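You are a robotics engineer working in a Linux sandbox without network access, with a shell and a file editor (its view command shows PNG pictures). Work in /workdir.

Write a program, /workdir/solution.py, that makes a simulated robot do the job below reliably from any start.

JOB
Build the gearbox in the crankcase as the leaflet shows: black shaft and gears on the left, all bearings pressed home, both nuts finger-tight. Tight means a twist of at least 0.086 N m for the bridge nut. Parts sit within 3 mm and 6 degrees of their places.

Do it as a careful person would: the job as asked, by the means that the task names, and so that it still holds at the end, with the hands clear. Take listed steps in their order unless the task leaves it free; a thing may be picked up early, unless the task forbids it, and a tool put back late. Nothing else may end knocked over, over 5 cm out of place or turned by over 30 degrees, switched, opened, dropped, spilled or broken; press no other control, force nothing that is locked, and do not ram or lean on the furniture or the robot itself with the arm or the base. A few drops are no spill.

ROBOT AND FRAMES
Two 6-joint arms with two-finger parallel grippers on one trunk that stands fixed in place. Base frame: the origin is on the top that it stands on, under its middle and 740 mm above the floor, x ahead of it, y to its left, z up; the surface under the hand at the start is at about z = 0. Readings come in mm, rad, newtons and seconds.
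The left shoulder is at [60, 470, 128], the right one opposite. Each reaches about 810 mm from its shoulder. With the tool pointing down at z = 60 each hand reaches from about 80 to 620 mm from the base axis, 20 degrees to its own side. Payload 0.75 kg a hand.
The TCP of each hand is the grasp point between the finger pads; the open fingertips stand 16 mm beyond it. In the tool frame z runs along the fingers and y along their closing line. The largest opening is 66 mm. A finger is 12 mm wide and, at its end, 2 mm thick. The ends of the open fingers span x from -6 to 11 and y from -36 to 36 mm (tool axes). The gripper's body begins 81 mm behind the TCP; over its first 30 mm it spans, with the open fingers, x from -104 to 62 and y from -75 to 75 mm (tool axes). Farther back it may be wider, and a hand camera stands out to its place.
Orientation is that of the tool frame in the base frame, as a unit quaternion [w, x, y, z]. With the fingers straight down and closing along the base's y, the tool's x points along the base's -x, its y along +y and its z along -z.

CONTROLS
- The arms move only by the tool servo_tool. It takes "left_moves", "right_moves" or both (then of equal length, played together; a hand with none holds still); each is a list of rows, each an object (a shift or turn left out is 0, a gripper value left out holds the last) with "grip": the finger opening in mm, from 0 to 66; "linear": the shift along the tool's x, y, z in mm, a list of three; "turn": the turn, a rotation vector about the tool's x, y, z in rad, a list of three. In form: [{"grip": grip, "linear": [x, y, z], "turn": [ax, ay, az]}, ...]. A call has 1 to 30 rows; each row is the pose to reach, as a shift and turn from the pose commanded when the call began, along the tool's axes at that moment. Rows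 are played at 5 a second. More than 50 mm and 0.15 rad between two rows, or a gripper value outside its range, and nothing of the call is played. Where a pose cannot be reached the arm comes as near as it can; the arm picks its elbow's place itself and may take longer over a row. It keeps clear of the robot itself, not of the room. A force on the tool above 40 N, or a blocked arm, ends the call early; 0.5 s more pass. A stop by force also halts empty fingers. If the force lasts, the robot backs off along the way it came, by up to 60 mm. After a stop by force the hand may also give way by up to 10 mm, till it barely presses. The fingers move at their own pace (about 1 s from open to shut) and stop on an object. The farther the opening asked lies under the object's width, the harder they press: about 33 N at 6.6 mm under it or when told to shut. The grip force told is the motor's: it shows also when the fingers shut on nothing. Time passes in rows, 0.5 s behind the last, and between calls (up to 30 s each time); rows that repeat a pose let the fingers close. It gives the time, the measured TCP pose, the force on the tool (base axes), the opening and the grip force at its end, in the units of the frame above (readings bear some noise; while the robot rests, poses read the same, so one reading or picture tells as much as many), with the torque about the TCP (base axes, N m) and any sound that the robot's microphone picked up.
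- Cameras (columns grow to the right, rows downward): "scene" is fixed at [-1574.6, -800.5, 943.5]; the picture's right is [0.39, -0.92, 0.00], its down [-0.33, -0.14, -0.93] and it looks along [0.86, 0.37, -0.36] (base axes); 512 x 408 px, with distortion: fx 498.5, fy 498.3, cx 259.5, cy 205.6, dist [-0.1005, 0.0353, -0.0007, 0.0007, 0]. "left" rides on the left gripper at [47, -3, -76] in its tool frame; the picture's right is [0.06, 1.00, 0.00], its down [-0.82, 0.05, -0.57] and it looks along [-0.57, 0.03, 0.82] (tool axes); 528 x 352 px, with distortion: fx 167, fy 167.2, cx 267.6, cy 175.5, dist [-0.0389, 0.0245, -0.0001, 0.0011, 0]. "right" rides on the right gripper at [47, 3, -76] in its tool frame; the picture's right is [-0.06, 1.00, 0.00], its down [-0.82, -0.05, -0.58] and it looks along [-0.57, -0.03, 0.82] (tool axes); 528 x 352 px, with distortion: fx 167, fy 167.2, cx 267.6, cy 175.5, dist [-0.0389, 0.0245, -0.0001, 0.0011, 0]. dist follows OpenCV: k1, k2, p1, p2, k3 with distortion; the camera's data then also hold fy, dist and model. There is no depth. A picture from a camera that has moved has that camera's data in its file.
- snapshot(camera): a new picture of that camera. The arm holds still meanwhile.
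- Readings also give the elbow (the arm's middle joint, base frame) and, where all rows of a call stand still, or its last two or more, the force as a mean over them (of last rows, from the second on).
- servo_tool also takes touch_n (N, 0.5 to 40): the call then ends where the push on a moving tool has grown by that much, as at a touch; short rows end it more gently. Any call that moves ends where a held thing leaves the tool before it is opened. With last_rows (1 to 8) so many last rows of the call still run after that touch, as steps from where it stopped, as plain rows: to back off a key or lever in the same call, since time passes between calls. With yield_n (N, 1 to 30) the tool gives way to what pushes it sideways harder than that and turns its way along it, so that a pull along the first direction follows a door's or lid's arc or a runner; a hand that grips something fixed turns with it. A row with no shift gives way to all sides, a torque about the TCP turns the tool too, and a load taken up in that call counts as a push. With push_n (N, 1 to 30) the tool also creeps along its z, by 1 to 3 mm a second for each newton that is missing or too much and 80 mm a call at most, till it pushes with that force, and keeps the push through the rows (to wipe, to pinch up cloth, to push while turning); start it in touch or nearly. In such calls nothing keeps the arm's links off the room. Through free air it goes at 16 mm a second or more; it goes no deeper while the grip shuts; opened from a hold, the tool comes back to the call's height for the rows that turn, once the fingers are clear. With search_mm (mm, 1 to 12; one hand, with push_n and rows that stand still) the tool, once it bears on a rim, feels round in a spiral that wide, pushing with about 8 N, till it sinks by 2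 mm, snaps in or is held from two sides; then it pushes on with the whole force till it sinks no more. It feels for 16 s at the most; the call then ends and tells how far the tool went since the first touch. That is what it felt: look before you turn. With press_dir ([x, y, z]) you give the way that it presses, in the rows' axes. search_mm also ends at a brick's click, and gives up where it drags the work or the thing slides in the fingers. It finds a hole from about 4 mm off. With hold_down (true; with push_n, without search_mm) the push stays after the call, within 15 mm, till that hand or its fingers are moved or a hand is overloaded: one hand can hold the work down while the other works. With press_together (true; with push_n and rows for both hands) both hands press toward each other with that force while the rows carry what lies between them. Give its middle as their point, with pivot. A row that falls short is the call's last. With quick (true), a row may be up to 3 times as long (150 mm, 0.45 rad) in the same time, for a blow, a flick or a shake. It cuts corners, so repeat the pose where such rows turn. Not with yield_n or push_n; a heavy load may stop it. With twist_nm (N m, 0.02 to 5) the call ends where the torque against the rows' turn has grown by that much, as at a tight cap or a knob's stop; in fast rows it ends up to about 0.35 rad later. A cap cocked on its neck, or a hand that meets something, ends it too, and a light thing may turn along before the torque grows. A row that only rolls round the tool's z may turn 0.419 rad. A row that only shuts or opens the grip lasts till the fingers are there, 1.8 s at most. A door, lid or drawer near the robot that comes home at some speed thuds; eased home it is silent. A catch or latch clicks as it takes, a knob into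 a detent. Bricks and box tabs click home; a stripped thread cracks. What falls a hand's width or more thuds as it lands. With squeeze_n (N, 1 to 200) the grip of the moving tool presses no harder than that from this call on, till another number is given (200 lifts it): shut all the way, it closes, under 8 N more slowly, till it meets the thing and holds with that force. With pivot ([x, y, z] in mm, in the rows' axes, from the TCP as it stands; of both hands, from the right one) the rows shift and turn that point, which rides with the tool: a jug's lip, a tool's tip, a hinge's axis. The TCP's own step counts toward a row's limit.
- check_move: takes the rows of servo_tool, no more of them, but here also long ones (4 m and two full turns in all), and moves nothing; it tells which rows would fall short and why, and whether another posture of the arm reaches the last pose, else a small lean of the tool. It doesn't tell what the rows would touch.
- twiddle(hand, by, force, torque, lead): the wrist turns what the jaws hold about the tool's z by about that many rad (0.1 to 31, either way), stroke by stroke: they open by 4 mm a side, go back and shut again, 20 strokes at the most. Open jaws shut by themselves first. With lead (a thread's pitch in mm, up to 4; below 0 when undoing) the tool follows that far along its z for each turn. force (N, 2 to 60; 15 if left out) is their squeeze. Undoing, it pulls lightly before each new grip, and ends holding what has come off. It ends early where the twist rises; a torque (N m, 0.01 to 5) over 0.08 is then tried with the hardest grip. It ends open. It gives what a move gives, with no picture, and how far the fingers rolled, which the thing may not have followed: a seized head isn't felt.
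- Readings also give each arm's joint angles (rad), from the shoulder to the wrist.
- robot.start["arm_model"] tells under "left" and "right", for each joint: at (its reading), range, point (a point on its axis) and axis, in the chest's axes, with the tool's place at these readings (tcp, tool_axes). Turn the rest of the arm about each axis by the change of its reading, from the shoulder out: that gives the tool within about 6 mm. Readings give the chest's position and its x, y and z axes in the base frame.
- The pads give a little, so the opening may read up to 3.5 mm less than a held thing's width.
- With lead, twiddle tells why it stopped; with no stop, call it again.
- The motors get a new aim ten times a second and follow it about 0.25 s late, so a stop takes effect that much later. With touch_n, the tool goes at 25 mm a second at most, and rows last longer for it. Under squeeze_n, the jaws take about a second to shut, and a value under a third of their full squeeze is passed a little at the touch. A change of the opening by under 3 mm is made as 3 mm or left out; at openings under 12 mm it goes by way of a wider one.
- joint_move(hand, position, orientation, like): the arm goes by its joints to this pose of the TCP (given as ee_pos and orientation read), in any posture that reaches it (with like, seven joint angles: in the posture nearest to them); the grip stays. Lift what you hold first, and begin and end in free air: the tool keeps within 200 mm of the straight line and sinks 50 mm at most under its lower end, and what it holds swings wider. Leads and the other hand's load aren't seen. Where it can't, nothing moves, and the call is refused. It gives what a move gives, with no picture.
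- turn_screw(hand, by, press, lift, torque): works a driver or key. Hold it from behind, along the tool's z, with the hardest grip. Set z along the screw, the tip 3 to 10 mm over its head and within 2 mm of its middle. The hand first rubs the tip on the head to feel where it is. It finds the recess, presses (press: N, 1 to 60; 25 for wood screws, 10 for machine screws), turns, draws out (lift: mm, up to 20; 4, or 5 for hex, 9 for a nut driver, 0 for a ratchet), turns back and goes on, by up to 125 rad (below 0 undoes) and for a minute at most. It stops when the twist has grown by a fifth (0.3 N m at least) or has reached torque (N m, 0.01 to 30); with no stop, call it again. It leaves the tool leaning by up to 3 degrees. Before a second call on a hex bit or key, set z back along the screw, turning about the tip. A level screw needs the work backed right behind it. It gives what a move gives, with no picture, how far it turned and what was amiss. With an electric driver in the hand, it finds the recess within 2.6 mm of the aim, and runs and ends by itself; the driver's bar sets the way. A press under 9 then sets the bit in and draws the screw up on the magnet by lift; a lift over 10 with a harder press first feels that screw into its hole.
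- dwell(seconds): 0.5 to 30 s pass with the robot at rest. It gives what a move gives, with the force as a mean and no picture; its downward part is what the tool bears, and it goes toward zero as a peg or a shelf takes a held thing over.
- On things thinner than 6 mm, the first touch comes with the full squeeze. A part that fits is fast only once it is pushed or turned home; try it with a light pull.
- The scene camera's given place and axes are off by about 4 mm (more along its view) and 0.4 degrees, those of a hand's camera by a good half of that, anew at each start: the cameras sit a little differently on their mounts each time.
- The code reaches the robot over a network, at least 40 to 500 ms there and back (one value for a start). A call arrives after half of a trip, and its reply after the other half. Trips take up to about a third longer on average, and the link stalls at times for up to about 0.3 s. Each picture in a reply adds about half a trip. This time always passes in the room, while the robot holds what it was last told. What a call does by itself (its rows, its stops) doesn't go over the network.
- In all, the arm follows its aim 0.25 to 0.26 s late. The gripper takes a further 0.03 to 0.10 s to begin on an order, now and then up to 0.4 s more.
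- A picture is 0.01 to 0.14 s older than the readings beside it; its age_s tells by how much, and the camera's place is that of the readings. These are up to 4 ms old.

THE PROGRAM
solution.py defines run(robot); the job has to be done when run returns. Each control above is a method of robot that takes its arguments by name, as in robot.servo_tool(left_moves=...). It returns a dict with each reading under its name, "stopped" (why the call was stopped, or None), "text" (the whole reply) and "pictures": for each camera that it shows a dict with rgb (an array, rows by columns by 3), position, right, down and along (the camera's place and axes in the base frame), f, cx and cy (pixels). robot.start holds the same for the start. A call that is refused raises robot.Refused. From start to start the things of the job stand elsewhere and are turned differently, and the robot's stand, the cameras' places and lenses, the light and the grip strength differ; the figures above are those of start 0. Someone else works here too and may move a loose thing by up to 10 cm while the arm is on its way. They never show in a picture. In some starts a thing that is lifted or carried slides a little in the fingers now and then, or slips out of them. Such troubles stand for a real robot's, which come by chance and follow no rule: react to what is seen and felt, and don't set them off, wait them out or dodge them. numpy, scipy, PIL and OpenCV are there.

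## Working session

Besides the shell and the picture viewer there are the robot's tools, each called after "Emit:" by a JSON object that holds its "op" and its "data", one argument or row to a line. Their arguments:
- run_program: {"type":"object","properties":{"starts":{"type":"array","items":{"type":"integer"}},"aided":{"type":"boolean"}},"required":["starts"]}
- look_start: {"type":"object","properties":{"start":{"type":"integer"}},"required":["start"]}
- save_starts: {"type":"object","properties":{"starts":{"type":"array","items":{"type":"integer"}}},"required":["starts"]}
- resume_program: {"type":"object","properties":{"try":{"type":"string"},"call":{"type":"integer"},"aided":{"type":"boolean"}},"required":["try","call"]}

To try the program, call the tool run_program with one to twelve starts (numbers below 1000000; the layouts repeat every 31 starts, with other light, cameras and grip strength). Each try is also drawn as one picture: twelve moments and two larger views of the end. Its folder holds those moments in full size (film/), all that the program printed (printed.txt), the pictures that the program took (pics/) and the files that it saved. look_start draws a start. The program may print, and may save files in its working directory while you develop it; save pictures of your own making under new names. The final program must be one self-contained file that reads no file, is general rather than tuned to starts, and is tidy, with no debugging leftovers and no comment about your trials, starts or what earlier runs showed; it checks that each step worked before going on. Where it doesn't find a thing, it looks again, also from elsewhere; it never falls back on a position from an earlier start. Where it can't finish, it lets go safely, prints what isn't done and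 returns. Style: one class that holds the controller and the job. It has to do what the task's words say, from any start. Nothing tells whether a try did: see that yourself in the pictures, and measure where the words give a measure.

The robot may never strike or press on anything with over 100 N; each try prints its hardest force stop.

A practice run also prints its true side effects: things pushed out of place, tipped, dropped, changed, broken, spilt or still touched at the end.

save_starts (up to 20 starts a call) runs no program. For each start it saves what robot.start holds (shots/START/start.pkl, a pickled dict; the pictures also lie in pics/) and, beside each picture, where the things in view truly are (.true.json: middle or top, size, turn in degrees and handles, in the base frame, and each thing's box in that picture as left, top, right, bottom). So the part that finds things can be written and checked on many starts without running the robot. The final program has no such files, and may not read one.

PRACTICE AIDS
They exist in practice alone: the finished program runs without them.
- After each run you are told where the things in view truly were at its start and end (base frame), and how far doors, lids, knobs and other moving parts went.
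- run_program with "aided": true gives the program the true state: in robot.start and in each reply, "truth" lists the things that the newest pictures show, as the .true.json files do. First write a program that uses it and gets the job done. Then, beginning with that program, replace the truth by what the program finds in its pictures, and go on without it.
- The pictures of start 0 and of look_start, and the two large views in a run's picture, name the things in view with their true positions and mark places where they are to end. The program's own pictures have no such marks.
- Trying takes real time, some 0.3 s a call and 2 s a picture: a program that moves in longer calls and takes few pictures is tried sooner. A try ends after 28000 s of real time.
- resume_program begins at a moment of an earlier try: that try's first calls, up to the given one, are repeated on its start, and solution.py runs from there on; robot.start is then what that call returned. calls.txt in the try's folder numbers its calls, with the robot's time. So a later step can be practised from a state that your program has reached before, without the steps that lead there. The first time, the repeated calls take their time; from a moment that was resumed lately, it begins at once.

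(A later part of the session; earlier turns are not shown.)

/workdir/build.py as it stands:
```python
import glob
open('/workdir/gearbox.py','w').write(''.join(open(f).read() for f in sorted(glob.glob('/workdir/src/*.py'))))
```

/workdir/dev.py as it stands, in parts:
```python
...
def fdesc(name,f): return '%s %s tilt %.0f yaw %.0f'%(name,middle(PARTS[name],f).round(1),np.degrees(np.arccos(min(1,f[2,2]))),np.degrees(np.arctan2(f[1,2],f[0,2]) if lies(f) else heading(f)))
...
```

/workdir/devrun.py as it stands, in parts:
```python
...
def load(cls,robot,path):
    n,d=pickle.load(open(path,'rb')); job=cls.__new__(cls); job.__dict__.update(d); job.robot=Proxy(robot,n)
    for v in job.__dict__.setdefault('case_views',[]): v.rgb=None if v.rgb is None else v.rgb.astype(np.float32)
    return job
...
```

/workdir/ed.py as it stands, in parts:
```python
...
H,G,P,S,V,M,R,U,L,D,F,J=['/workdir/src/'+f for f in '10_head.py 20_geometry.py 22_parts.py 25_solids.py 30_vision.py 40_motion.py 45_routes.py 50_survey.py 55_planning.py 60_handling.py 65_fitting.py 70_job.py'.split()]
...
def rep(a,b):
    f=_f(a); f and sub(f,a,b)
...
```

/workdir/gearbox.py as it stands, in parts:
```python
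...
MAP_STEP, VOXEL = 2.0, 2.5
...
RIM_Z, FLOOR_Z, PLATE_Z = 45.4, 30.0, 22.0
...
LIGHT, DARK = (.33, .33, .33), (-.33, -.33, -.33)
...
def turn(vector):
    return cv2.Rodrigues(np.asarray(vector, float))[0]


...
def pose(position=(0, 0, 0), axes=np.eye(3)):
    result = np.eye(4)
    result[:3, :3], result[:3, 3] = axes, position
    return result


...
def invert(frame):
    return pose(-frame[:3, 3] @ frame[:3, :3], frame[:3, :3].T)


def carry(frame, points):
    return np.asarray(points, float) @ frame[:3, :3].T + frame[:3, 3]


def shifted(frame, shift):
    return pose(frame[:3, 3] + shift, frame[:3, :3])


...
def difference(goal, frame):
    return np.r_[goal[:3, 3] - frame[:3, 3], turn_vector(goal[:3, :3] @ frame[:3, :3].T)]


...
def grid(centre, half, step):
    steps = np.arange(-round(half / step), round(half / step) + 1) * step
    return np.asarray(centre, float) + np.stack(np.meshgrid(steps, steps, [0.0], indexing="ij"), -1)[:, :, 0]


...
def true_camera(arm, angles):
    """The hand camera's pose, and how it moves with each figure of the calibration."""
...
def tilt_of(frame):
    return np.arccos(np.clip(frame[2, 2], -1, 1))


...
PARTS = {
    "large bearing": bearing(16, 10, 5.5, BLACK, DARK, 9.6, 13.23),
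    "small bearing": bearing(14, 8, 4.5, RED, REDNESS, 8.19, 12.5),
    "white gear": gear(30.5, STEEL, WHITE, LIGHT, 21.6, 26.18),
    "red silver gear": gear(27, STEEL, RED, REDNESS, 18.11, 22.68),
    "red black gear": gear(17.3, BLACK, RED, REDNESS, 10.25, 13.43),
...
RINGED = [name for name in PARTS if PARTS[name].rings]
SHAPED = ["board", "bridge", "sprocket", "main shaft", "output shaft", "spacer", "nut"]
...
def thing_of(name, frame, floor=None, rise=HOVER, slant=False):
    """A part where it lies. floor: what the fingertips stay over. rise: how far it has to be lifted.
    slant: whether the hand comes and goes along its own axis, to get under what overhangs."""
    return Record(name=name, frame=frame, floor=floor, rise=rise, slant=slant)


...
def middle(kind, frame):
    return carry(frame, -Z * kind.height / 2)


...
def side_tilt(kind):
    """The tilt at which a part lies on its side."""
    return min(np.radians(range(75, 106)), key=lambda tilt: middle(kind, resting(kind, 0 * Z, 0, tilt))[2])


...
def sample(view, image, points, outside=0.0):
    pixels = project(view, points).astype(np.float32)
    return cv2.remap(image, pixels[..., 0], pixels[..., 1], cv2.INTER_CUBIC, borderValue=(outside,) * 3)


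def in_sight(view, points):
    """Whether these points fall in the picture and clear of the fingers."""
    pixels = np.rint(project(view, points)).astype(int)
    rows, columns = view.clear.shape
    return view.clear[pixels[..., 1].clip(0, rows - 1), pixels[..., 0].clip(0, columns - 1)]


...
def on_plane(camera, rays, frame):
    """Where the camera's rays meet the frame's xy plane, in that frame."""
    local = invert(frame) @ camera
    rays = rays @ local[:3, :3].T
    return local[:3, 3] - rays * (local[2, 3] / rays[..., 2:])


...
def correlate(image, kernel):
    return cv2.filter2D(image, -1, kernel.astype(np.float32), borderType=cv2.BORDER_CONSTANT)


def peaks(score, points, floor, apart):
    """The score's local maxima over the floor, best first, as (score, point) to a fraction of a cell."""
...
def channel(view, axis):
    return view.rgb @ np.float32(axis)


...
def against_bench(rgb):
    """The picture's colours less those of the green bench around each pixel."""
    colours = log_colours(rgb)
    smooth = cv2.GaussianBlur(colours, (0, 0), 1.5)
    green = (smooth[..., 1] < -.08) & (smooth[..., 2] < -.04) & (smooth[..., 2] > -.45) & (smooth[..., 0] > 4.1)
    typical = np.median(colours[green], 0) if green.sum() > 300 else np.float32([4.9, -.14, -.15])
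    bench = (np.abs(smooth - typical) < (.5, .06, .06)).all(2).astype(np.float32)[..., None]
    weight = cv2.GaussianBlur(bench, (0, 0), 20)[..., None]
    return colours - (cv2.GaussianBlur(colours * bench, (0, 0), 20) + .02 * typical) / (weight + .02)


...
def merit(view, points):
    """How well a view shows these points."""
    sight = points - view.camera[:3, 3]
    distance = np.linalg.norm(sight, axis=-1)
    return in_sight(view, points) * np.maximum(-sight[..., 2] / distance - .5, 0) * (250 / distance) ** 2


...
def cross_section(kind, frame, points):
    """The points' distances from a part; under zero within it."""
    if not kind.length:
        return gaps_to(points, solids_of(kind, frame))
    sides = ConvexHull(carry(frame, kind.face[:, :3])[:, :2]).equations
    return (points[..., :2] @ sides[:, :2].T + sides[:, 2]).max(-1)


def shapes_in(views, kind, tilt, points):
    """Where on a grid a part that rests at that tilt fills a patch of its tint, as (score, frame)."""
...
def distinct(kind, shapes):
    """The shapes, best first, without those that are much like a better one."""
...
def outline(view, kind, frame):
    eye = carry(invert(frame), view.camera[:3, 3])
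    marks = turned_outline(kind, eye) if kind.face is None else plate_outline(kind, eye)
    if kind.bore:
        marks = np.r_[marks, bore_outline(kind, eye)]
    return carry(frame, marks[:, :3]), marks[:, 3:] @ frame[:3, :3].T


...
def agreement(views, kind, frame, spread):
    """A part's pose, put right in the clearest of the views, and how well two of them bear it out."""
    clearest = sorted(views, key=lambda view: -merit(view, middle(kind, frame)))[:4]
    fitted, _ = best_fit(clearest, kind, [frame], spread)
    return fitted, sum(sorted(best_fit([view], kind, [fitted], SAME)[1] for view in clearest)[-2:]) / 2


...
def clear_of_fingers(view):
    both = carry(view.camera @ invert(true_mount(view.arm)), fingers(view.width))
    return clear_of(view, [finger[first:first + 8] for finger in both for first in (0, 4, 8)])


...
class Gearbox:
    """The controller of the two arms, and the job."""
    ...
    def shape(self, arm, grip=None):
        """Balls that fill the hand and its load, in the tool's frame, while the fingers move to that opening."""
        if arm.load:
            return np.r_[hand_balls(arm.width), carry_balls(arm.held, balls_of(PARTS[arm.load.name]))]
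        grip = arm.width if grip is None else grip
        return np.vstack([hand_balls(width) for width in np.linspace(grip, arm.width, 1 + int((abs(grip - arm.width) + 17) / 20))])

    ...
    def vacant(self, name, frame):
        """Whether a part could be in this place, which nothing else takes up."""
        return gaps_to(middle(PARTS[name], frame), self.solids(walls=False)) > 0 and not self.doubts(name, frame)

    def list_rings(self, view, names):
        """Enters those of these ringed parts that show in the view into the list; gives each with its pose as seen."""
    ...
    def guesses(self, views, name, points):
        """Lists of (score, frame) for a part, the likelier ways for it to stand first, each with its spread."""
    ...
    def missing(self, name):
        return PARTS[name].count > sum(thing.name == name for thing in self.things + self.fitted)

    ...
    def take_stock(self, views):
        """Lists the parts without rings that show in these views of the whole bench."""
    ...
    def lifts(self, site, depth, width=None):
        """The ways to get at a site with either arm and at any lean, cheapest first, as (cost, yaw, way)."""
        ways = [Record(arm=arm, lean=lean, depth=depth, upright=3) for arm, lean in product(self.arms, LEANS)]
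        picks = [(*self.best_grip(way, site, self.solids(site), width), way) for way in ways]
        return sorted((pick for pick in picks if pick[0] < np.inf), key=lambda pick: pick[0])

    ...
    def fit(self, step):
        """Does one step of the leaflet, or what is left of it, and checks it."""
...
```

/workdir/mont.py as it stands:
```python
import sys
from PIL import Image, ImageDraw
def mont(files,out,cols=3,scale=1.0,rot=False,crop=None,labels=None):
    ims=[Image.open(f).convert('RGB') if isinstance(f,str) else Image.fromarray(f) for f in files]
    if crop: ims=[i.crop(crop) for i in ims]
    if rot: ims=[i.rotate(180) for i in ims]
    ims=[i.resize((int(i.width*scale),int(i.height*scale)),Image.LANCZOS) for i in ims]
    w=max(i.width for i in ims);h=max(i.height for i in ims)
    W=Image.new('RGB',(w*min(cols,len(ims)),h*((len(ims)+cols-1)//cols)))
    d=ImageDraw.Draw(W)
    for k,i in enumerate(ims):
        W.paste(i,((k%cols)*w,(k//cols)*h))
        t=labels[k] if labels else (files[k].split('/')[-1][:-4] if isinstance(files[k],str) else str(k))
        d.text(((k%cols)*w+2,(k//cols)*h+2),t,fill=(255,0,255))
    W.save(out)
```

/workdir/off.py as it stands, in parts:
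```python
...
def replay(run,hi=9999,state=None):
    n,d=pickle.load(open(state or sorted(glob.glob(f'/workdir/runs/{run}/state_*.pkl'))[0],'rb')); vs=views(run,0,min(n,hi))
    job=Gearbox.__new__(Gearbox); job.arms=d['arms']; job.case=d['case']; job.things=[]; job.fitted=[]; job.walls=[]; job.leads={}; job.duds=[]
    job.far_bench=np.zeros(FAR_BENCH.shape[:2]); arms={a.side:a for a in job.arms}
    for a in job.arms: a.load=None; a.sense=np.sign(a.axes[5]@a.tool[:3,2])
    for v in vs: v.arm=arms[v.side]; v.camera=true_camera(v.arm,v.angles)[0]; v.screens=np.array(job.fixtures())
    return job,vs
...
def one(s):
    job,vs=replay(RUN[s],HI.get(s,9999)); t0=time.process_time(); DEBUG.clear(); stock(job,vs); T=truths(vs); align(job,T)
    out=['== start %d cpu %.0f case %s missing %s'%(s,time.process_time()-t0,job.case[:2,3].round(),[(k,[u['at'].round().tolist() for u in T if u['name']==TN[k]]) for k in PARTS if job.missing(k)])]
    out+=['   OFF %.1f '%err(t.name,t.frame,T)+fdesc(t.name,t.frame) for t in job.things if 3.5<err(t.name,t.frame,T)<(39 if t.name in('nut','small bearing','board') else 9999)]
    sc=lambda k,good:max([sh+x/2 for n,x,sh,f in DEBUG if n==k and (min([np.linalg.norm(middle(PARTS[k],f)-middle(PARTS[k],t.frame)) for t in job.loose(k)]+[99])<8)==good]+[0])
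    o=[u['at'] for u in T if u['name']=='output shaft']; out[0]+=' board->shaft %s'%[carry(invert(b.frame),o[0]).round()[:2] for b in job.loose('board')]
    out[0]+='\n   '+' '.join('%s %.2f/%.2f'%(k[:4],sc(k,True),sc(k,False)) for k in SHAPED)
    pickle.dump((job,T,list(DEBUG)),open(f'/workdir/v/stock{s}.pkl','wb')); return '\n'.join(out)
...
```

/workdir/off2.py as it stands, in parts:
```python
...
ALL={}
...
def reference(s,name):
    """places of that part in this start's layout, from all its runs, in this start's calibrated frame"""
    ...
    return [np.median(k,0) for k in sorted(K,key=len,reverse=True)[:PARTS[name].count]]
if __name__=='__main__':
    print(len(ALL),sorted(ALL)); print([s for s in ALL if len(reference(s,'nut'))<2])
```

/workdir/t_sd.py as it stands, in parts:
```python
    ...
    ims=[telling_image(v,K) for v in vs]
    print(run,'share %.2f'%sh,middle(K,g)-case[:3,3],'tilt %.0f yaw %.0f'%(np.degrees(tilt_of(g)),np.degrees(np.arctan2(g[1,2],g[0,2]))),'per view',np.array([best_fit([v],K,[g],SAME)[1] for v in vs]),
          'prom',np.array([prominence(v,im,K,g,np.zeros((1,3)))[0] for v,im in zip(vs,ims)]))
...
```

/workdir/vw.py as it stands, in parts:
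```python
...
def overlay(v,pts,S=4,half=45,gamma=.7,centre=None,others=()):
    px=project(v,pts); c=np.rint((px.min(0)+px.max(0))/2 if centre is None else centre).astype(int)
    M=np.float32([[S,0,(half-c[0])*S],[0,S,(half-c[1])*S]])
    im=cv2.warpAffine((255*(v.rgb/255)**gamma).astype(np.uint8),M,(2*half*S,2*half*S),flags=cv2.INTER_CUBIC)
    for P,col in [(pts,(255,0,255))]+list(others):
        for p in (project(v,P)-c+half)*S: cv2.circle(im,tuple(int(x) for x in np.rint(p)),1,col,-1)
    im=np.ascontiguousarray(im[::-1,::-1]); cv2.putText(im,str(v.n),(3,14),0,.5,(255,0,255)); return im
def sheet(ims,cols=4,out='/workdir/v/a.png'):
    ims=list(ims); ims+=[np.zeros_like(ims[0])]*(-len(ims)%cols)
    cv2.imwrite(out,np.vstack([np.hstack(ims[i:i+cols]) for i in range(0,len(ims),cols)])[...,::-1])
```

```bash
cd /workdir && cat ed.py && cat > e2.py <<'EOF'
from ed import *
rep("""    green = (smooth[..., 1] < -.08) & (smooth[..., 2] < -.04) & (smooth[..., 2] > -.45) & (smooth[..., 0] > 4.1)
""","""    green = (smooth[..., 0] > 4.1) & (smooth[..., 1:].sum(2) < -.15) & (smooth[..., 1:] < (.05, 0)).all(2)
""")
EOF
python3 e2.py && python3 build.py && cat > t_sv.py <<'EOF'
"""survey replay: what is listed against the reference; true / best false score for each shaped part"""
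from off2 import *
def one(s):
    job,vs=replay(*ALL[s]); D=[]; ag=gearbox.agreement; ds=gearbox.distinct; cur=[0]
    for v in vs: job.list_rings(v,RINGED)
    def ls(views,name,points):
        kind,fits=PARTS[name],[]
        for spread,shapes in job.guesses(views,name,points):
            for score,frame in islice((sh for sh in distinct(kind,shapes) if job.vacant(name,sh[1])),10):
                frame,share=agreement(views,kind,frame,spread); fits.append((share+score/2,frame)); D.append((name,score,share,middle(kind,frame)))
            fits.sort(key=lambda fit:-fit[0])
            for score,frame in fits:
                if score>kind.sure and job.missing(name) and job.vacant(name,frame): job.things.append(thing_of(name,frame))
            if not job.missing(name): break
        return []
    job.list_shapes=ls; job.take_stock(vs); out='%3d (%2d)'%(s,s%31)
    for name in SHAPED:
        ref=reference(s,name); near=lambda p,q:np.linalg.norm(p-q)<10
        good=[max([sh+x/2 for n,x,sh,p in D if n==name and near(p,q)]+[0]) for q in ref]
        bad=max([sh+x/2 for n,x,sh,p in D if n==name and all(np.linalg.norm(p-q)>25 for q in ref)]+[0])
        out+=' %s %.2f/%.2f'%(name[:4],min(good+[9]),bad)
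    out+=' '+str([k for k in PARTS if job.missing(k)] or '')
    out+=''.join(' WRONG '+fdesc(t.name,t.frame) for t in job.things if min([np.linalg.norm(middle(PARTS[t.name],t.frame)-q) for q in reference(s,t.name)]+[99])>8)
    return out
if __name__=='__main__':
    from multiprocessing import Pool
    with Pool(2) as p:
        for o in p.imap(one,[int(a) for a in sys.argv[1:]] or sorted(ALL)): print(o,flush=True)
EOF
time python3 t_sv.py 99 17 11 12; nohup python3 t_sv.py > v/sv1.txt 2>&1 &
```

```text
def sub(p,a,b,n=1):
    s=open(p).read(); assert a in s,(p,a); open(p,'w').write(s.replace(a,b) if n==0 else s.replace(a,b,n))
def cut(p,a,b,new):
    s=open(p).read(); i=s.index(a); j=len(s) if b is None else s.index(b,i); open(p,'w').write(s[:i]+new+s[j:])
N='/workdir/src/52_finding.py'
H,G,P,S,V,M,R,U,L,D,F,J=['/workdir/src/'+f for f in '10_head.py 20_geometry.py 22_parts.py 25_solids.py 30_vision.py 40_motion.py 45_routes.py 50_survey.py 55_planning.py 60_handling.py 65_fitting.py 70_job.py'.split()]
import glob as _g
def _f(a):
    fs=[f for f in sorted(_g.glob('/workdir/src/*.py')) if a in open(f).read()]
    if len(fs)!=1 or open(fs[0]).read().count(a)!=1: print('ANCHOR PROBLEM',len(fs),repr(a[:70])); return None
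    return fs[0]
def rep(a,b):
    f=_f(a); f and sub(f,a,b)
def span(a,b,new):
    f=_f(a)
    if f:
        try: cut(f,a,b,new)
        except ValueError: print('END PROBLEM',repr(b))
 99 ( 6) boar 1.30/0.81 brid 1.40/0.75 spro 1.35/0.00 main 1.18/0.56 outp 1.08/0.52 spac 1.34/0.54 nut 1.45/0.84 
 17 (17) boar 1.30/0.67 brid 1.39/0.55 spro 1.40/0.00 main 1.19/0.49 outp 1.08/0.48 spac 1.12/0.00 nut 1.30/0.74 
 11 (11) boar 1.26/0.00 brid 1.32/0.78 spro 1.40/0.00 main 1.13/0.49 outp 1.19/0.00 spac 1.37/0.50 nut 1.36/0.84 
 12 (12) boar 1.30/0.88 brid 1.31/0.62 spro 1.44/0.00 main 1.24/0.56 outp 1.08/0.53 spac 1.19/0.00 nut 1.40/0.71 
real	2m1.608s
user	3m41.558s
sys	0m1.793s
```

```bash
cd /workdir && cat > t_ch.py <<'EOF'
import os
os.environ.setdefault('OMP_NUM_THREADS','1'); os.environ.setdefault('OPENBLAS_NUM_THREADS','1')
from vw import *
import sys
def pairs(s):
    P,case,T=pickle.load(open(f'/workdir/runs/058_start{s}/pairs.pkl','rb'))
    for p in P:
        for v in p:
            v.img=v.rgb; v.rgb=v.rgb.astype(np.float32); v.colours=against_bench(v.rgb); v.case=case; v.n=s
            v.camera=true_camera(v.arm,v.angles)[0]; v.clear=clear_of_fingers(v)
    return P,case,T
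if __name__=='__main__':
    s=int(sys.argv[1]); P,case,T=pairs(s); print(len(P),[t for t in T if 'output' in t['name']]); ims=[]
    pts=grid(carry(case,(30,0,38)),140,1.0)
    for a,b in P:
        print(a.arm.side,difference(a.camera,b.camera))
        A,B=(sample(v,v.rgb,pts)*in_sight(v,pts)[...,None] for v in(a,b))
        ims.append((A,B))
    sheet([x.clip(0,255).astype(np.uint8)[::-1,::-1] for k in range(0,len(ims),6) for j in(0,1) for x in [m[j] for m in ims[k:k+6]]+[ims[0][0]*0]*(6-len(ims[k:k+6]))],cols=6)
EOF
python3 t_ch.py 102
```

```text
12 [{'name': 'output shaft', 'centre': [305.0, 24.0, 39.0], 'size': [21.0, 21.0, 97.0], 'yaw': -7.0, 'tilt': 92, 'foot_top_z': [23.0, 55.0]}]
left [-2.13  3.15  2.61 -0.01 -0.01 -0.  ]
left [ 2.84  0.92  0.93 -0.    0.01 -0.01]
left [ 0.43 -0.38 -0.2  -0.   -0.    0.01]
left [-1.29 -0.85 -1.88  0.   -0.   -0.01]
left [ 1.6  -1.01  0.62 -0.    0.01  0.  ]
left [-0.7   0.09  0.79 -0.    0.    0.  ]
right [ 2.85 -1.65  4.58  0.02 -0.   -0.  ]
right [-5.95  2.22  2.42 -0.01  0.    0.01]
right [-0.6   0.74 -1.45  0.    0.   -0.01]
right [-0.38 -0.19  0.12  0.    0.    0.  ]
right [-0.23 -0.28 -0.53 -0.01  0.    0.01]
right [-0.11  0.4   1.64  0.    0.   -0.01]
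```

View /workdir/v/a.png

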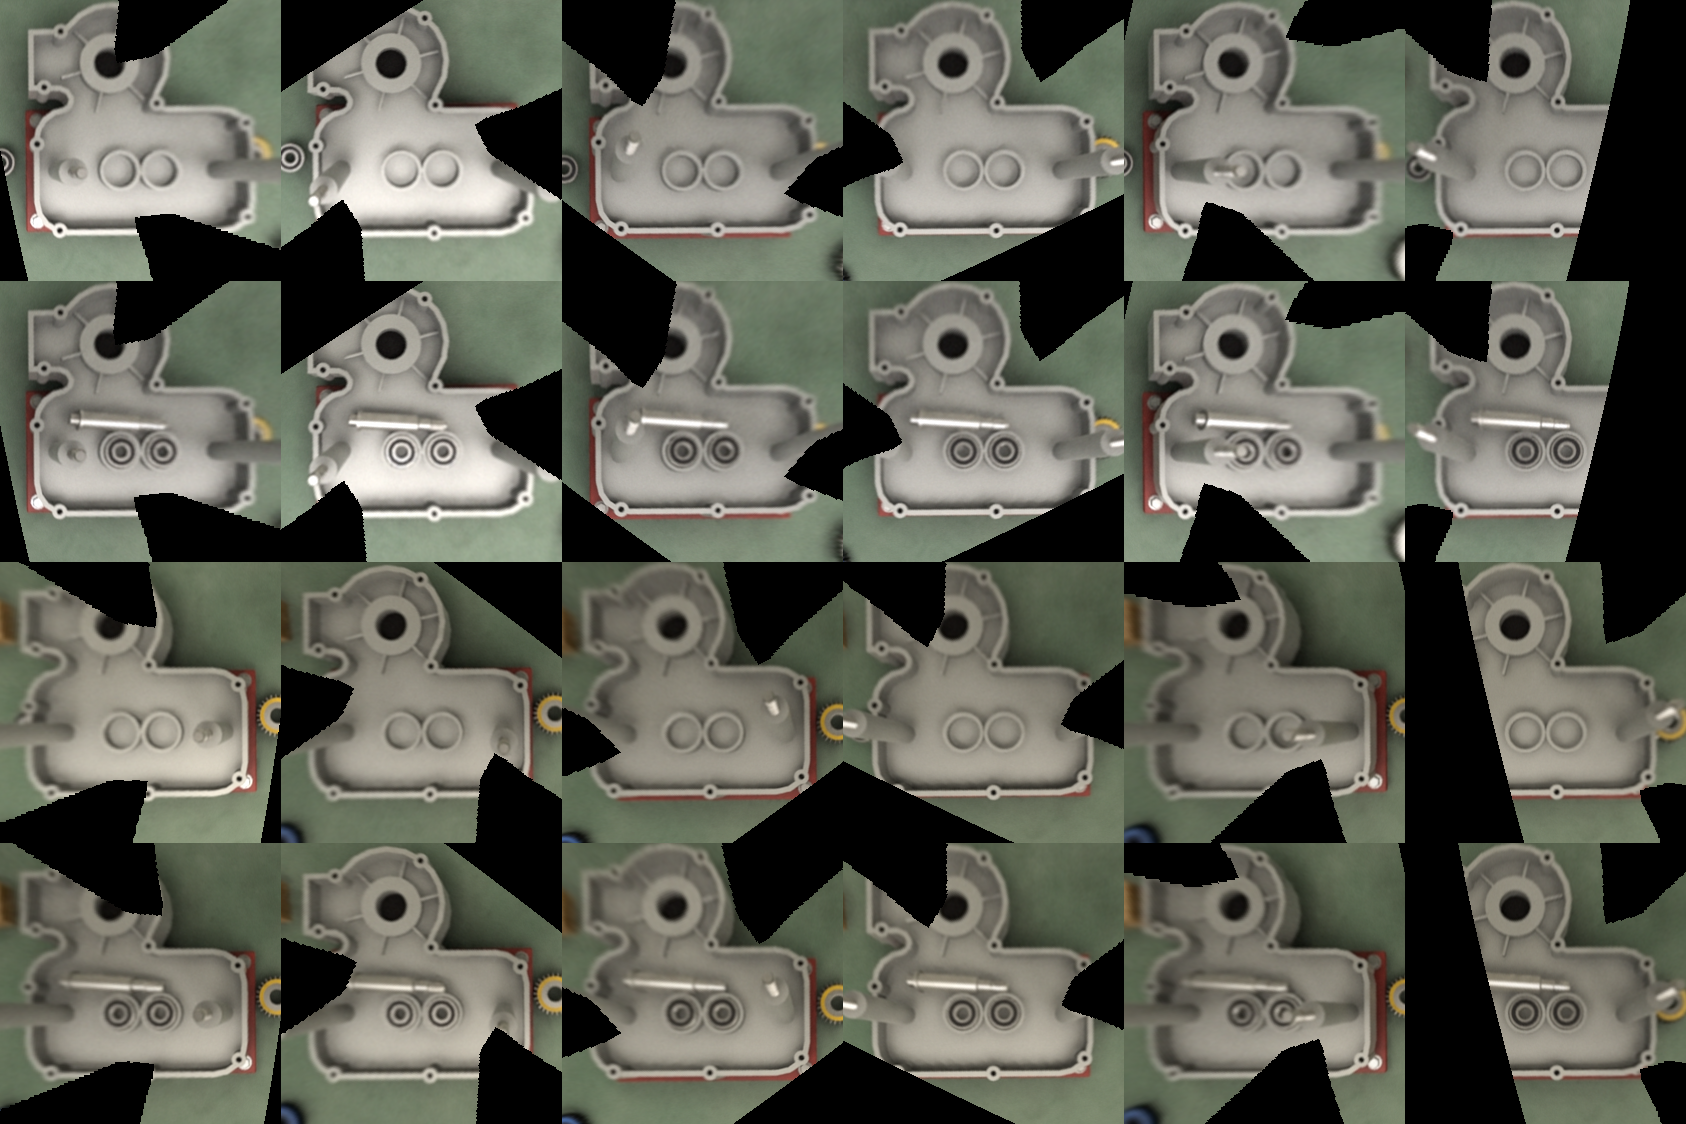

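```bash
cd /workdir && cat > t_ch2.py <<'EOF'
from t_ch import *
def change(before,after,points):
    old,new=(np.log(sample(v,channel(v,LIGHT),points).clip(0)+20) for v in(before,after))
    ok=in_sight(before,points)&in_sight(after,points); w=ok.astype(np.float32)
    d=(new-old)*w; base=ndimage.median_filter(d[::3,::3],13); old=old+cv2.resize(base,old.shape[::-1])
    lo,hi=ndimage.minimum_filter(old,3),ndimage.maximum_filter(old,3)
    return (np.maximum(new-hi,0)-np.maximum(lo-new,0))*w,w*merit(after,points)
if __name__=='__main__':
    ims=[]
    for s in(93,95,96,98,101,102,103,104,105,107):
        P,case,T=pairs(s); t=[t for t in T if 'output' in t['name']][0]; print(s,len(P),t['centre'],t['tilt'])
        pts=grid(carry(case,(40,0,40)),130,1.0); R=[change(a,b,pts) for a,b in P]; W=sum(w for _,w in R)+1e-6
        signed=sum(d*w for d,w in R)/W; mag=sum(np.minimum(np.abs(d),.2)*w for d,w in R)/W
        ims+=[np.dstack([(128+signed*600)]*3),np.dstack([mag*1500]*3)]
    sheet([x.clip(0,255).astype(np.uint8)[::-1,::-1] for x in ims],cols=6)
EOF
python3 t_ch2.py
```

```text
93 12 [292.0, -3.0, 43.0] 99
95 12 [308.0, 133.0, 39.0] 92
96 12 [352.0, 167.0, 46.0] 83
98 12 [286.0, -11.0, 49.0] 77
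101 12 [309.0, 22.0, 39.0] 92
102 12 [305.0, 24.0, 39.0] 92
103 12 [325.0, 77.0, 41.0] 97
104 12 [305.0, -10.0, 39.0] 92
105 11 [309.0, 116.0, 39.0] 92
107 12 [324.0, -174.0, 39.0] 92
```

View /workdir/v/a.png

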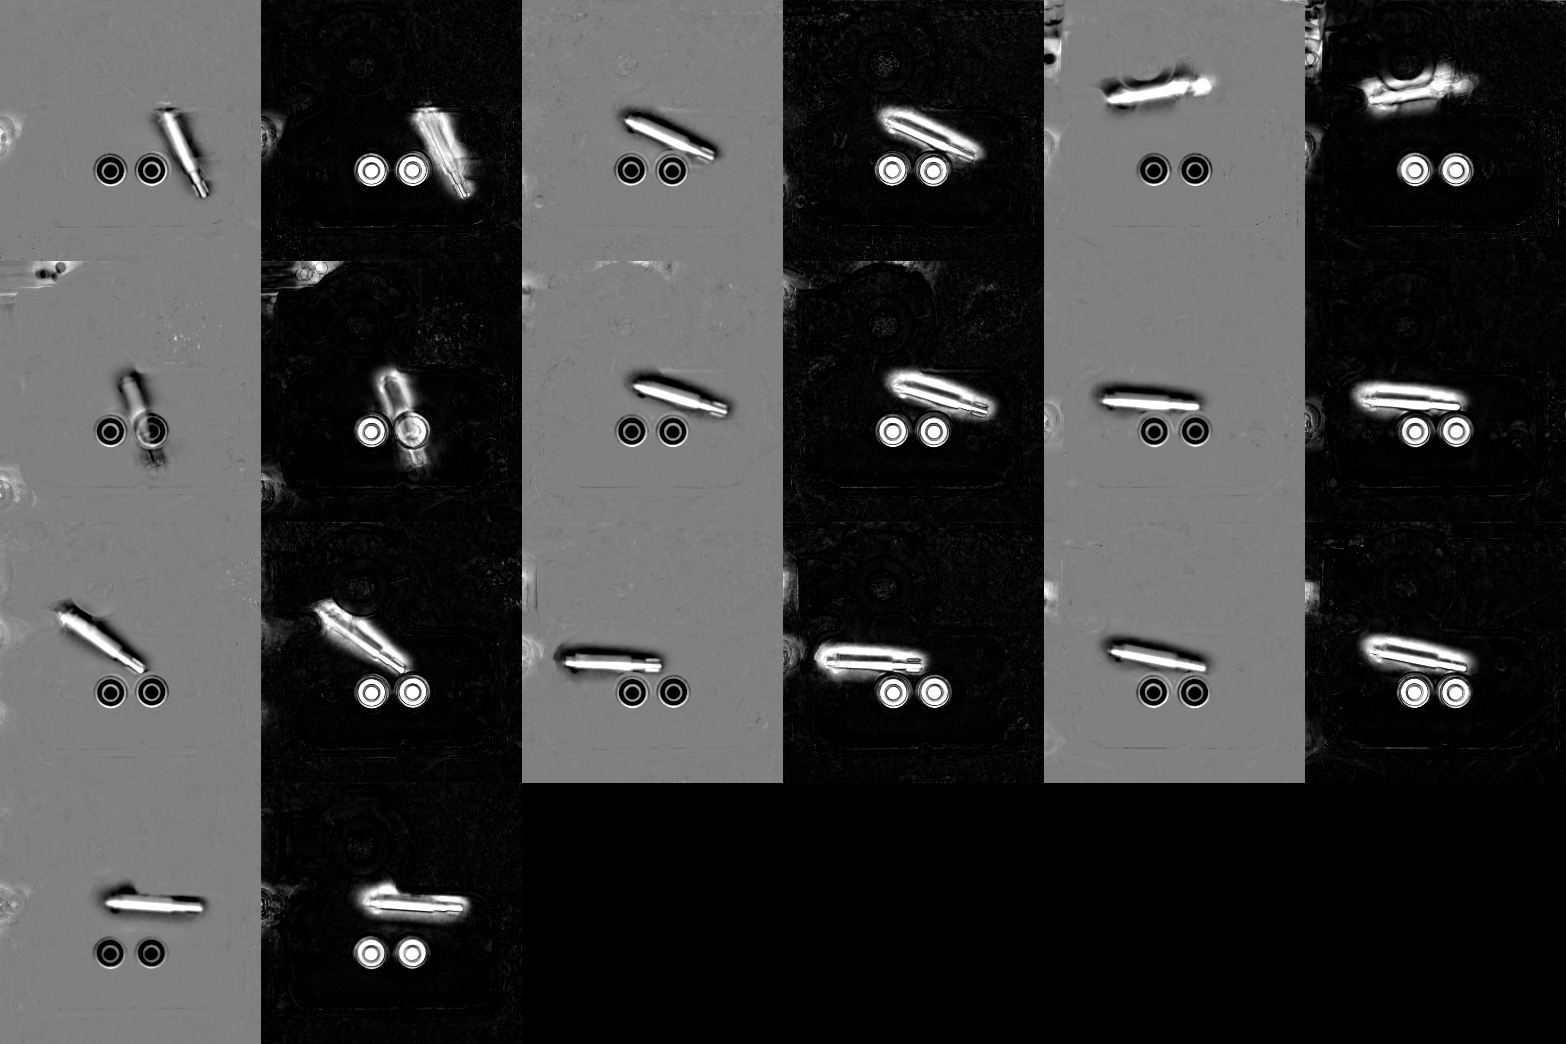

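```bash
cd /workdir && cat > t_ch3.py <<'EOF'
from t_ch import *
import gearbox,time
def changes(view,before,case):
    points=grid(carry(case,(40,0,RIM_Z-5)),150,1.0)
    old,new=(np.log(sample(v,channel(v,LIGHT),points).clip(0)+20) for v in(before,view))
    return old,new
def rays_of(view):
    rows,cols=view.clear.shape; px=np.dstack(np.meshgrid(np.arange(cols),np.arange(rows))).reshape(-1,1,2).astype(np.float32)
    K=np.array([[view.lens.focal[0],0,view.lens.centre[0]],[0,view.lens.focal[1],view.lens.centre[1]],[0,0,1]])
    flat=cv2.undistortPoints(px,K,np.array(view.lens.distortion,float)).reshape(rows,cols,2)
    return np.dstack([flat,np.ones((rows,cols))])
def gleam(view,before,sig=8):
    level=pose(Z*40); pts=carry(level,on_plane(view.camera,rays_of(view),level))
    ch=np.log((channel(view,LIGHT)+20)/(sample(before,channel(before,LIGHT),pts).clip(0)+20))
    clear=view.clear&in_sight(before,pts); ch=ch*clear
    ch=ch-cv2.GaussianBlur(ch,(0,0),sig)/(cv2.GaussianBlur(clear.astype(np.float32),(0,0),sig)+1e-3)
    return Record(**dict(vars(view),colours=np.dstack([ch]*3),clear=clear))
def job_of(s):
    n,d=pickle.load(open(sorted(glob.glob(f'/workdir/runs/058_start{s}/state_*.pkl'))[-2],'rb')); job=Gearbox.__new__(Gearbox); job.__dict__.update(d); return job
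S=(93,95,96,98,101,102,103,104,105,107)
if __name__=='__main__':
    kind=PARTS['output shaft']; ims=[]
    for s in S:
        P,case,T=pairs(s); t=[t for t in T if 'output' in t['name']][0]; job=job_of(s); t0=time.time()
        true=np.array(t['centre'])-(276,round(case[1,3]/50)*50,0)
        vs=[gleam(b,a,float(sys.argv[1])) for a,b in P]
        found=[sh for z in(FLOOR_Z,FLOOR_Z+6) for r in(0,.2,-.2) for sh in shapes_in(vs,kind,side_tilt(kind)-r,grid(carry(case,(45,0,z)),130,MAP_STEP))]
        L=list(islice(distinct(kind,found),3)); print(s,'true',true,t['tilt'],'%.0fs'%(time.time()-t0))
        for sc,f in L: print('    %.2f'%sc,carry(invert(case),middle(kind,f))-true,'tilt %.0f yaw %.0f'%(np.degrees(tilt_of(f)),np.degrees(np.arctan2(f[1,2],f[0,2]))))
        if L:
            f=L[0][1]; v=max((b for a,b in P),key=lambda v:merit(v,middle(kind,f))); ims.append(overlay(v,outline(v,kind,f)[0],S=2,half=80))
    sheet(ims,cols=5)
EOF
python3 t_ch3.py 10
```

```text
93 true [ 16. -53.  43.] 99 7s
    0.40 [-2.   -2.52  2.2 ] tilt 92 yaw 30
    0.40 [-4.77 -2.03  2.2 ] tilt 92 yaw -158
95 true [ 32. -17.  39.] 92 7s
    0.41 [0.97 0.75 0.2 ] tilt 92 yaw 68
    0.40 [0.64 1.2  0.2 ] tilt 92 yaw -113
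96 true [76. 17. 46.] 83 7s
    0.56 [ 0.93 -1.31 -0.8 ] tilt 92 yaw 97
    0.55 [ 1.58 -0.95 -0.8 ] tilt 92 yaw -83
98 true [ 10. -11.  49.] 77 7s
101 true [ 33. -28.  39.] 92 8s
    0.44 [ 0.6  -1.88  0.2 ] tilt 92 yaw 75
    0.43 [ 0.73 -0.77  0.2 ] tilt 92 yaw -105
102 true [29. 24. 39.] 92 7s
    0.44 [0.13 1.03 0.2 ] tilt 92 yaw -98
    0.43 [-3.   -0.89  7.93] tilt 81 yaw 90
103 true [49. 27. 41.] 97 7s
    0.47 [2.66 2.06 4.2 ] tilt 92 yaw -128
    0.41 [2.38 0.83 4.2 ] tilt 92 yaw 60
104 true [29. 40. 39.] 92 7s
    0.42 [-2.43  0.19  7.93] tilt 81 yaw 90
105 true [33. 16. 39.] 92 6s
    0.40 [ 1.67 -0.49  0.2 ] tilt 92 yaw 82
107 true [ 48. -24.  39.] 92 6s
    0.50 [0.91 0.3  0.2 ] tilt 92 yaw -98
    0.50 [-3.   -0.01  6.2 ] tilt 92 yaw 82
```

View /workdir/v/a.png

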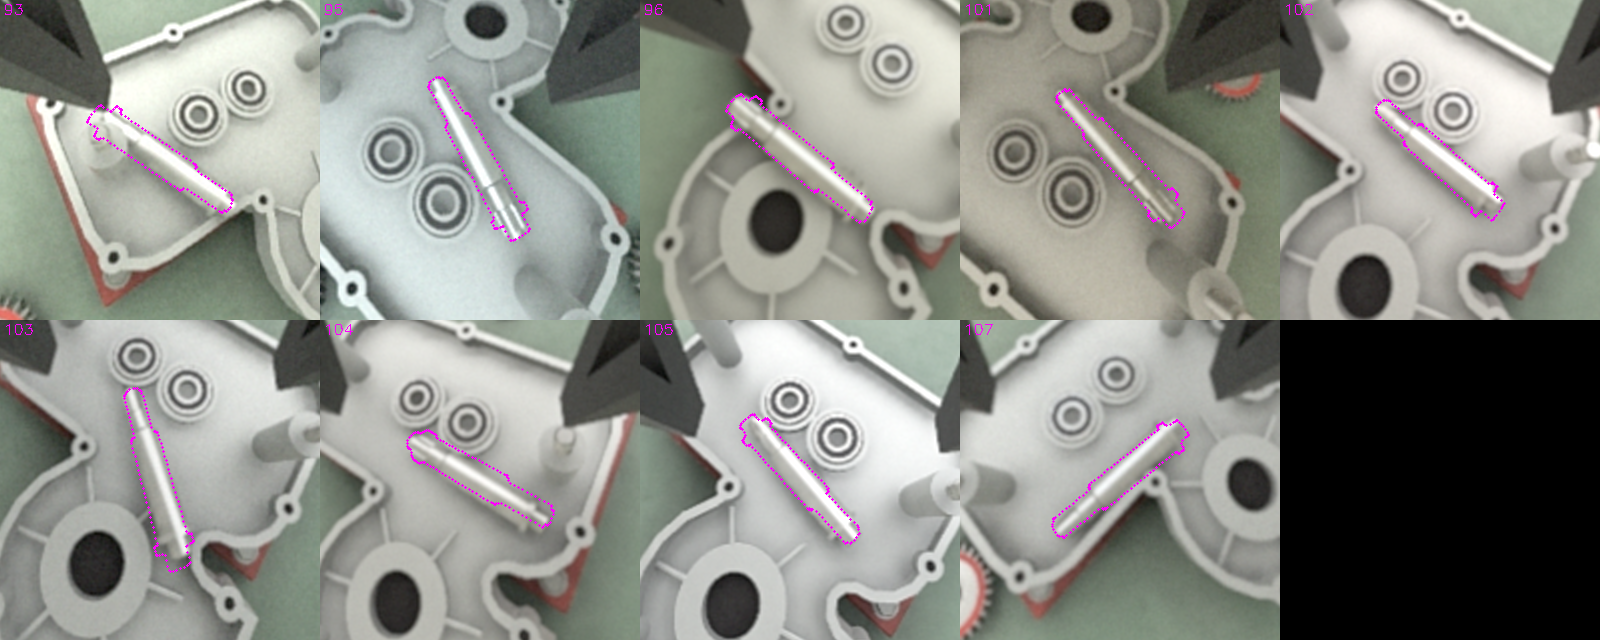

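```bash
cd /workdir && cat v/sv1.txt | cut -c1-190; cat > t_ch4.py <<'EOF'
from t_ch3 import *
def gleam_map(pairs,points):
    total,weight=np.zeros((2,)+points.shape[:2],np.float32)
    for before,after in pairs:
        old,new=(np.log(sample(v,channel(v,LIGHT),points).clip(0)+20) for v in(before,after))
        worth=merit(after,points)*in_sight(before,points)
        change=new-old; change-=np.median(change[worth>0])
        total+=worth*change.clip(-CL,CL); weight+=worth
    return total/(weight+1e-6)
CL=float(sys.argv[1]) if len(sys.argv)>1 else .15
def streaks(pairs,kind,case):
    found=[]; size=58
    for z in FLOOR_Z+np.array([9,14,19]):
        points=grid(carry(case,(45,0,z)),150,MAP_STEP); m=gleam_map(pairs,points)
        for yaw in np.arange(0,6.28,np.pi/36):
            stance=pose(axes=turn(Z*yaw)@turn(Y*np.pi/2))@pose(Z*kind.height/2)
            cuts=cross_section(kind,stance,grid(0*Z,size,MAP_STEP)); inside,around=cuts<-2,(cuts>0)&(cuts<5)
            score=correlate(m,inside/inside.sum()-around/around.sum())/CL
            found+=[(v,shifted(stance,p)) for v,p in peaks(score,points,.15,13)]
    return found
if __name__=='__main__':
    kind=PARTS['output shaft']; ims=[]
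    for s in S:
        P,case,T=pairs(s); t=[t for t in T if 'output' in t['name']][0]; job=job_of(s); t0=time.process_time()
        true=np.array(t['centre'])-(276,round(case[1,3]/50)*50,0)
        L=list(islice(distinct(kind,streaks(P,kind,case)),4)); print(s,'true',true,t['tilt'],'%.0fs'%(time.process_time()-t0))
        for sc,f in L:
            print('    %.2f'%sc,carry(invert(case),middle(kind,f))-true,'yaw %.0f'%(np.degrees(np.arctan2(f[1,2],f[0,2]))),end=' ')
            if np.linalg.norm(carry(invert(case),middle(kind,f))-true)<15:
                g,sh=agreement([b for a,b in P],kind,f,ASKEW); print('-> %.2f'%sh,carry(invert(case),middle(kind,g))-true,'tilt %.0f'%np.degrees(tilt_of(g)),end='')
            print()
        f=L[0][1]; v=max((b for a,b in P),key=lambda v:merit(v,middle(kind,f))); ims.append(overlay(v,outline(v,kind,f)[0],S=2,half=80))
        th=thing_of('output shaft',f,rise=55,slant=True); job.things.append(th)
        print('      lifts',[(d,[(round(c,1),w.arm.side[0],w.lean) for c,y,w in job.lifts(th,d)[:2]]) for d in(46,35,62)])
    sheet(ims,cols=5)
EOF
python3 t_ch4.py .2
```

```text
  0 ( 0) boar 1.13/0.00 brid 1.32/0.75 spro 1.34/0.00 main 1.24/0.71 outp 1.23/0.45 spac 1.25/0.39 nut 1.21/0.72 
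  1 ( 1) boar 1.28/0.83 brid 1.39/0.64 spro 1.15/0.00 main 1.28/0.48 outp 1.14/0.57 spac 1.42/0.00 nut 1.22/0.80 
  2 ( 2) boar 1.42/0.77 brid 1.42/0.63 spro 1.39/0.00 main 1.22/0.48 outp 1.12/0.45 spac 1.43/0.00 nut 1.26/0.70 
  3 ( 3) boar 1.30/0.00 brid 1.32/0.77 spro 1.22/0.48 main 1.24/0.58 outp 1.15/0.61 spac 0.94/0.50 nut 1.22/0.67 ['yellow silver gear']
93 true [ 16. -53.  43.] 99 1s
    0.78 [-0.46 -0.15  1.  ] yaw -155 -> 0.44 [ 0.78 -3.8   4.12] tilt 95
    0.74 [-0.68  1.44  6.  ] yaw 25 -> 0.52 [ 3.26  0.99 -8.75] tilt 65
    0.38 [40.05 12.94  6.  ] yaw -170 
    0.34 [41.25 12.56  1.  ] yaw 10 
      lifts [(46, [(np.float64(6.7), 'l', -1.9), (np.float64(6.8), 'l', 1.9)]), (35, []), (62, [(np.float64(5.0), 'l', -1.6), (np.float64(6.6), 'l', 1.6)])]
95 true [ 32. -17.  39.] 92 1s
    0.89 [0.65 0.66 0.  ] yaw -115 -> 0.54 [ 3.33 -1.99  3.58] tilt 93
    0.89 [-1.16  1.32  5.  ] yaw 65 -> 0.55 [-1.04  0.38  2.71] tilt 87
    0.28 [ 8.28 43.01 10.  ] yaw -100 
    0.28 [-26.12 -35.09   5.  ] yaw 50 
      lifts [(46, [(np.float64(25.3), 'l', -1.9), (np.float64(27.5), 'l', 1.9)]), (35, []), (62, [(np.float64(6.1), 'l', 1.6), (np.float64(6.5), 'l', 1.45)])]
96 true [76. 17. 46.] 83 1s
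    1.16 [-1.3  0.4  3. ] yaw 100 -> 0.40 [3.11 0.81 3.99] tilt 91
    1.14 [-0.98 -0.71  3.  ] yaw -80 -> 0.42 [2.76 0.81 4.54] tilt 91
    0.51 [  4.68 -37.21  -2.  ] yaw -90 
    0.42 [-3.66 42.15  3.  ] yaw -95 
      lifts [(46, [(np.float64(2.8), 'l', -1.6), (np.float64(3.3), 'l', 1.6)]), (35, [(np.float64(2.8), 'l', -1.6), (np.float64(3.3), 'l', 1.6)]), (62, [(np.float64(6.3), 'l', 1.15), (np.float64(7.0), 'l', -1.3)])]
98 true [ 10. -11.  49.] 77 1s
    0.52 [159.93  97.59 -10.  ] yaw 90 
    0.49 [159.81  81.07 -10.  ] yaw -90 
    0.37 [4.23 1.62 0.  ] yaw 20 -> 0.30 [5.55 1.72 0.78] tilt 92
    0.33 [-11.76  -4.25   0.  ] yaw -160 -> 0.38 [-10.09  -3.94   3.51] tilt 93
      lifts [(46, [(np.float64(3.8), 'l', 1.0), (np.float64(3.9), 'l', 1.15)]), (35, [(np.float64(3.8), 'l', 1.0), (np.float64(3.8), 'l', 1.15)]), (62, [(np.float64(4.7), 'l', 1.0), (np.float64(5.0), 'l', 1.15)])]
101 true [ 33. -28.  39.] 92 1s
    0.98 [-0.16 -1.28  0.  ] yaw -105 -> 0.57 [ 3.67 -1.59  4.29] tilt 93
    0.97 [ 0.34 -0.48  0.  ] yaw 75 -> 0.50 [ 3.85 -1.04  2.31] tilt 92
    0.39 [114.23 170.68   0.  ] yaw 0 
    0.35 [ 98.81 170.77   0.  ] yaw 180 
      lifts [(46, [(np.float64(29.6), 'l', 1.45), (np.float64(33.2), 'l', 1.6)]), (35, [(np.float64(13.0), 'l', 1.6), (np.float64(13.5), 'l', -1.6)]), (62, [(np.float64(12.5), 'l', 1.6), (np.float64(14.1), 'l', -1.6)])]
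102 true [29. 24. 39.] 92 1s
    1.11 [-1.55 -0.75  5.  ] yaw -95 -> 0.42 [3.81 0.34 3.97] tilt 90
    1.07 [-1.49 -0.01  0.  ] yaw 85 -> 0.48 [-4.53  2.   -7.22] tilt 101
    0.46 [ -0.41 -38.8    0.  ] yaw 95 
    0.31 [-5.21 44.    5.  ] yaw -80 
      lifts [(46, [(np.float64(21.6), 'l', 1.6), (np.float64(22.0), 'l', -1.6)]), (35, [(np.float64(20.9), 'r', 1.45), (np.float64(21.8), 'l', 1.6)]), (62, [(np.float64(7.7), 'l', 1.6), (np.float64(7.9), 'l', -1.6)])]
103 true [49. 27. 41.] 97 1s
    1.02 [-0.04 -0.22  3.  ] yaw -125 -> 0.48 [ 3.1  -2.23  6.07] tilt 93
    0.92 [2.38 2.97 3.  ] yaw 55 -> 0.40 [ 4.14 -1.42  3.15] tilt 89
    0.47 [21.38 35.99  3.  ] yaw 70 
    0.32 [21.49 42.26  8.  ] yaw -110 
      lifts [(46, [(np.float64(2.6), 'l', 1.6), (np.float64(2.8), 'l', 1.45)]), (35, [(np.float64(3.0), 'l', 1.6), (np.float64(3.4), 'l', 1.45)]), (62, [(np.float64(3.3), 'l', 1.6), (np.float64(3.4), 'l', 1.45)])]
104 true [29. 40. 39.] 92 1s
    1.03 [ 0.04 -0.43  0.  ] yaw -95 -> 0.40 [ 3.27  0.06 -0.89] tilt 90
    0.93 [-1.76  1.64  5.  ] yaw 85 -> 0.48 [-0.78  0.41  2.98] tilt 88
    0.40 [-0.17 70.56 10.  ] yaw -90 
    0.33 [  2.01 -47.     0.  ] yaw 100 
      lifts [(46, [(np.float64(27.7), 'l', 1.6), (np.float64(27.8), 'r', -1.6)]), (35, []), (62, [(np.float64(4.9), 'r', -1.3), (np.float64(14.2), 'r', 1.45)])]
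105 true [33. 16. 39.] 92 1s
    1.02 [ 0.11 -0.85  0.  ] yaw -100 -> 0.42 [ 3.64 -0.55  3.92] tilt 94
    0.96 [-0.06  0.33  0.  ] yaw 80 -> 0.33 [4.33 0.21 1.38] tilt 90
    0.46 [-11.48 -36.58   0.  ] yaw 70 
    0.40 [ 70.   127.23   0.  ] yaw 90 
      lifts [(46, [(np.float64(39.3), 'l', 1.45), (np.float64(39.9), 'l', 1.6)]), (35, [(np.float64(9.6), 'l', -1.3), (np.float64(11.0), 'l', 1.45)]), (62, [(np.float64(12.5), 'l', 1.6), (np.float64(12.7), 'l', -1.6)])]
107 true [ 48. -24.  39.] 92 1s
    1.20 [-0.83 -0.51  5.  ] yaw -95 -> 0.45 [3.68 0.3  3.99] tilt 90
    1.07 [-1.37  2.3   5.  ] yaw 85 -> 0.46 [3.66 0.1  4.36] tilt 90
    0.32 [ -3.91 -68.7    5.  ] yaw 90 
    0.28 [ 0.82 69.48  5.  ] yaw -90 
      lifts [(46, []), (35, []), (62, [])]
```

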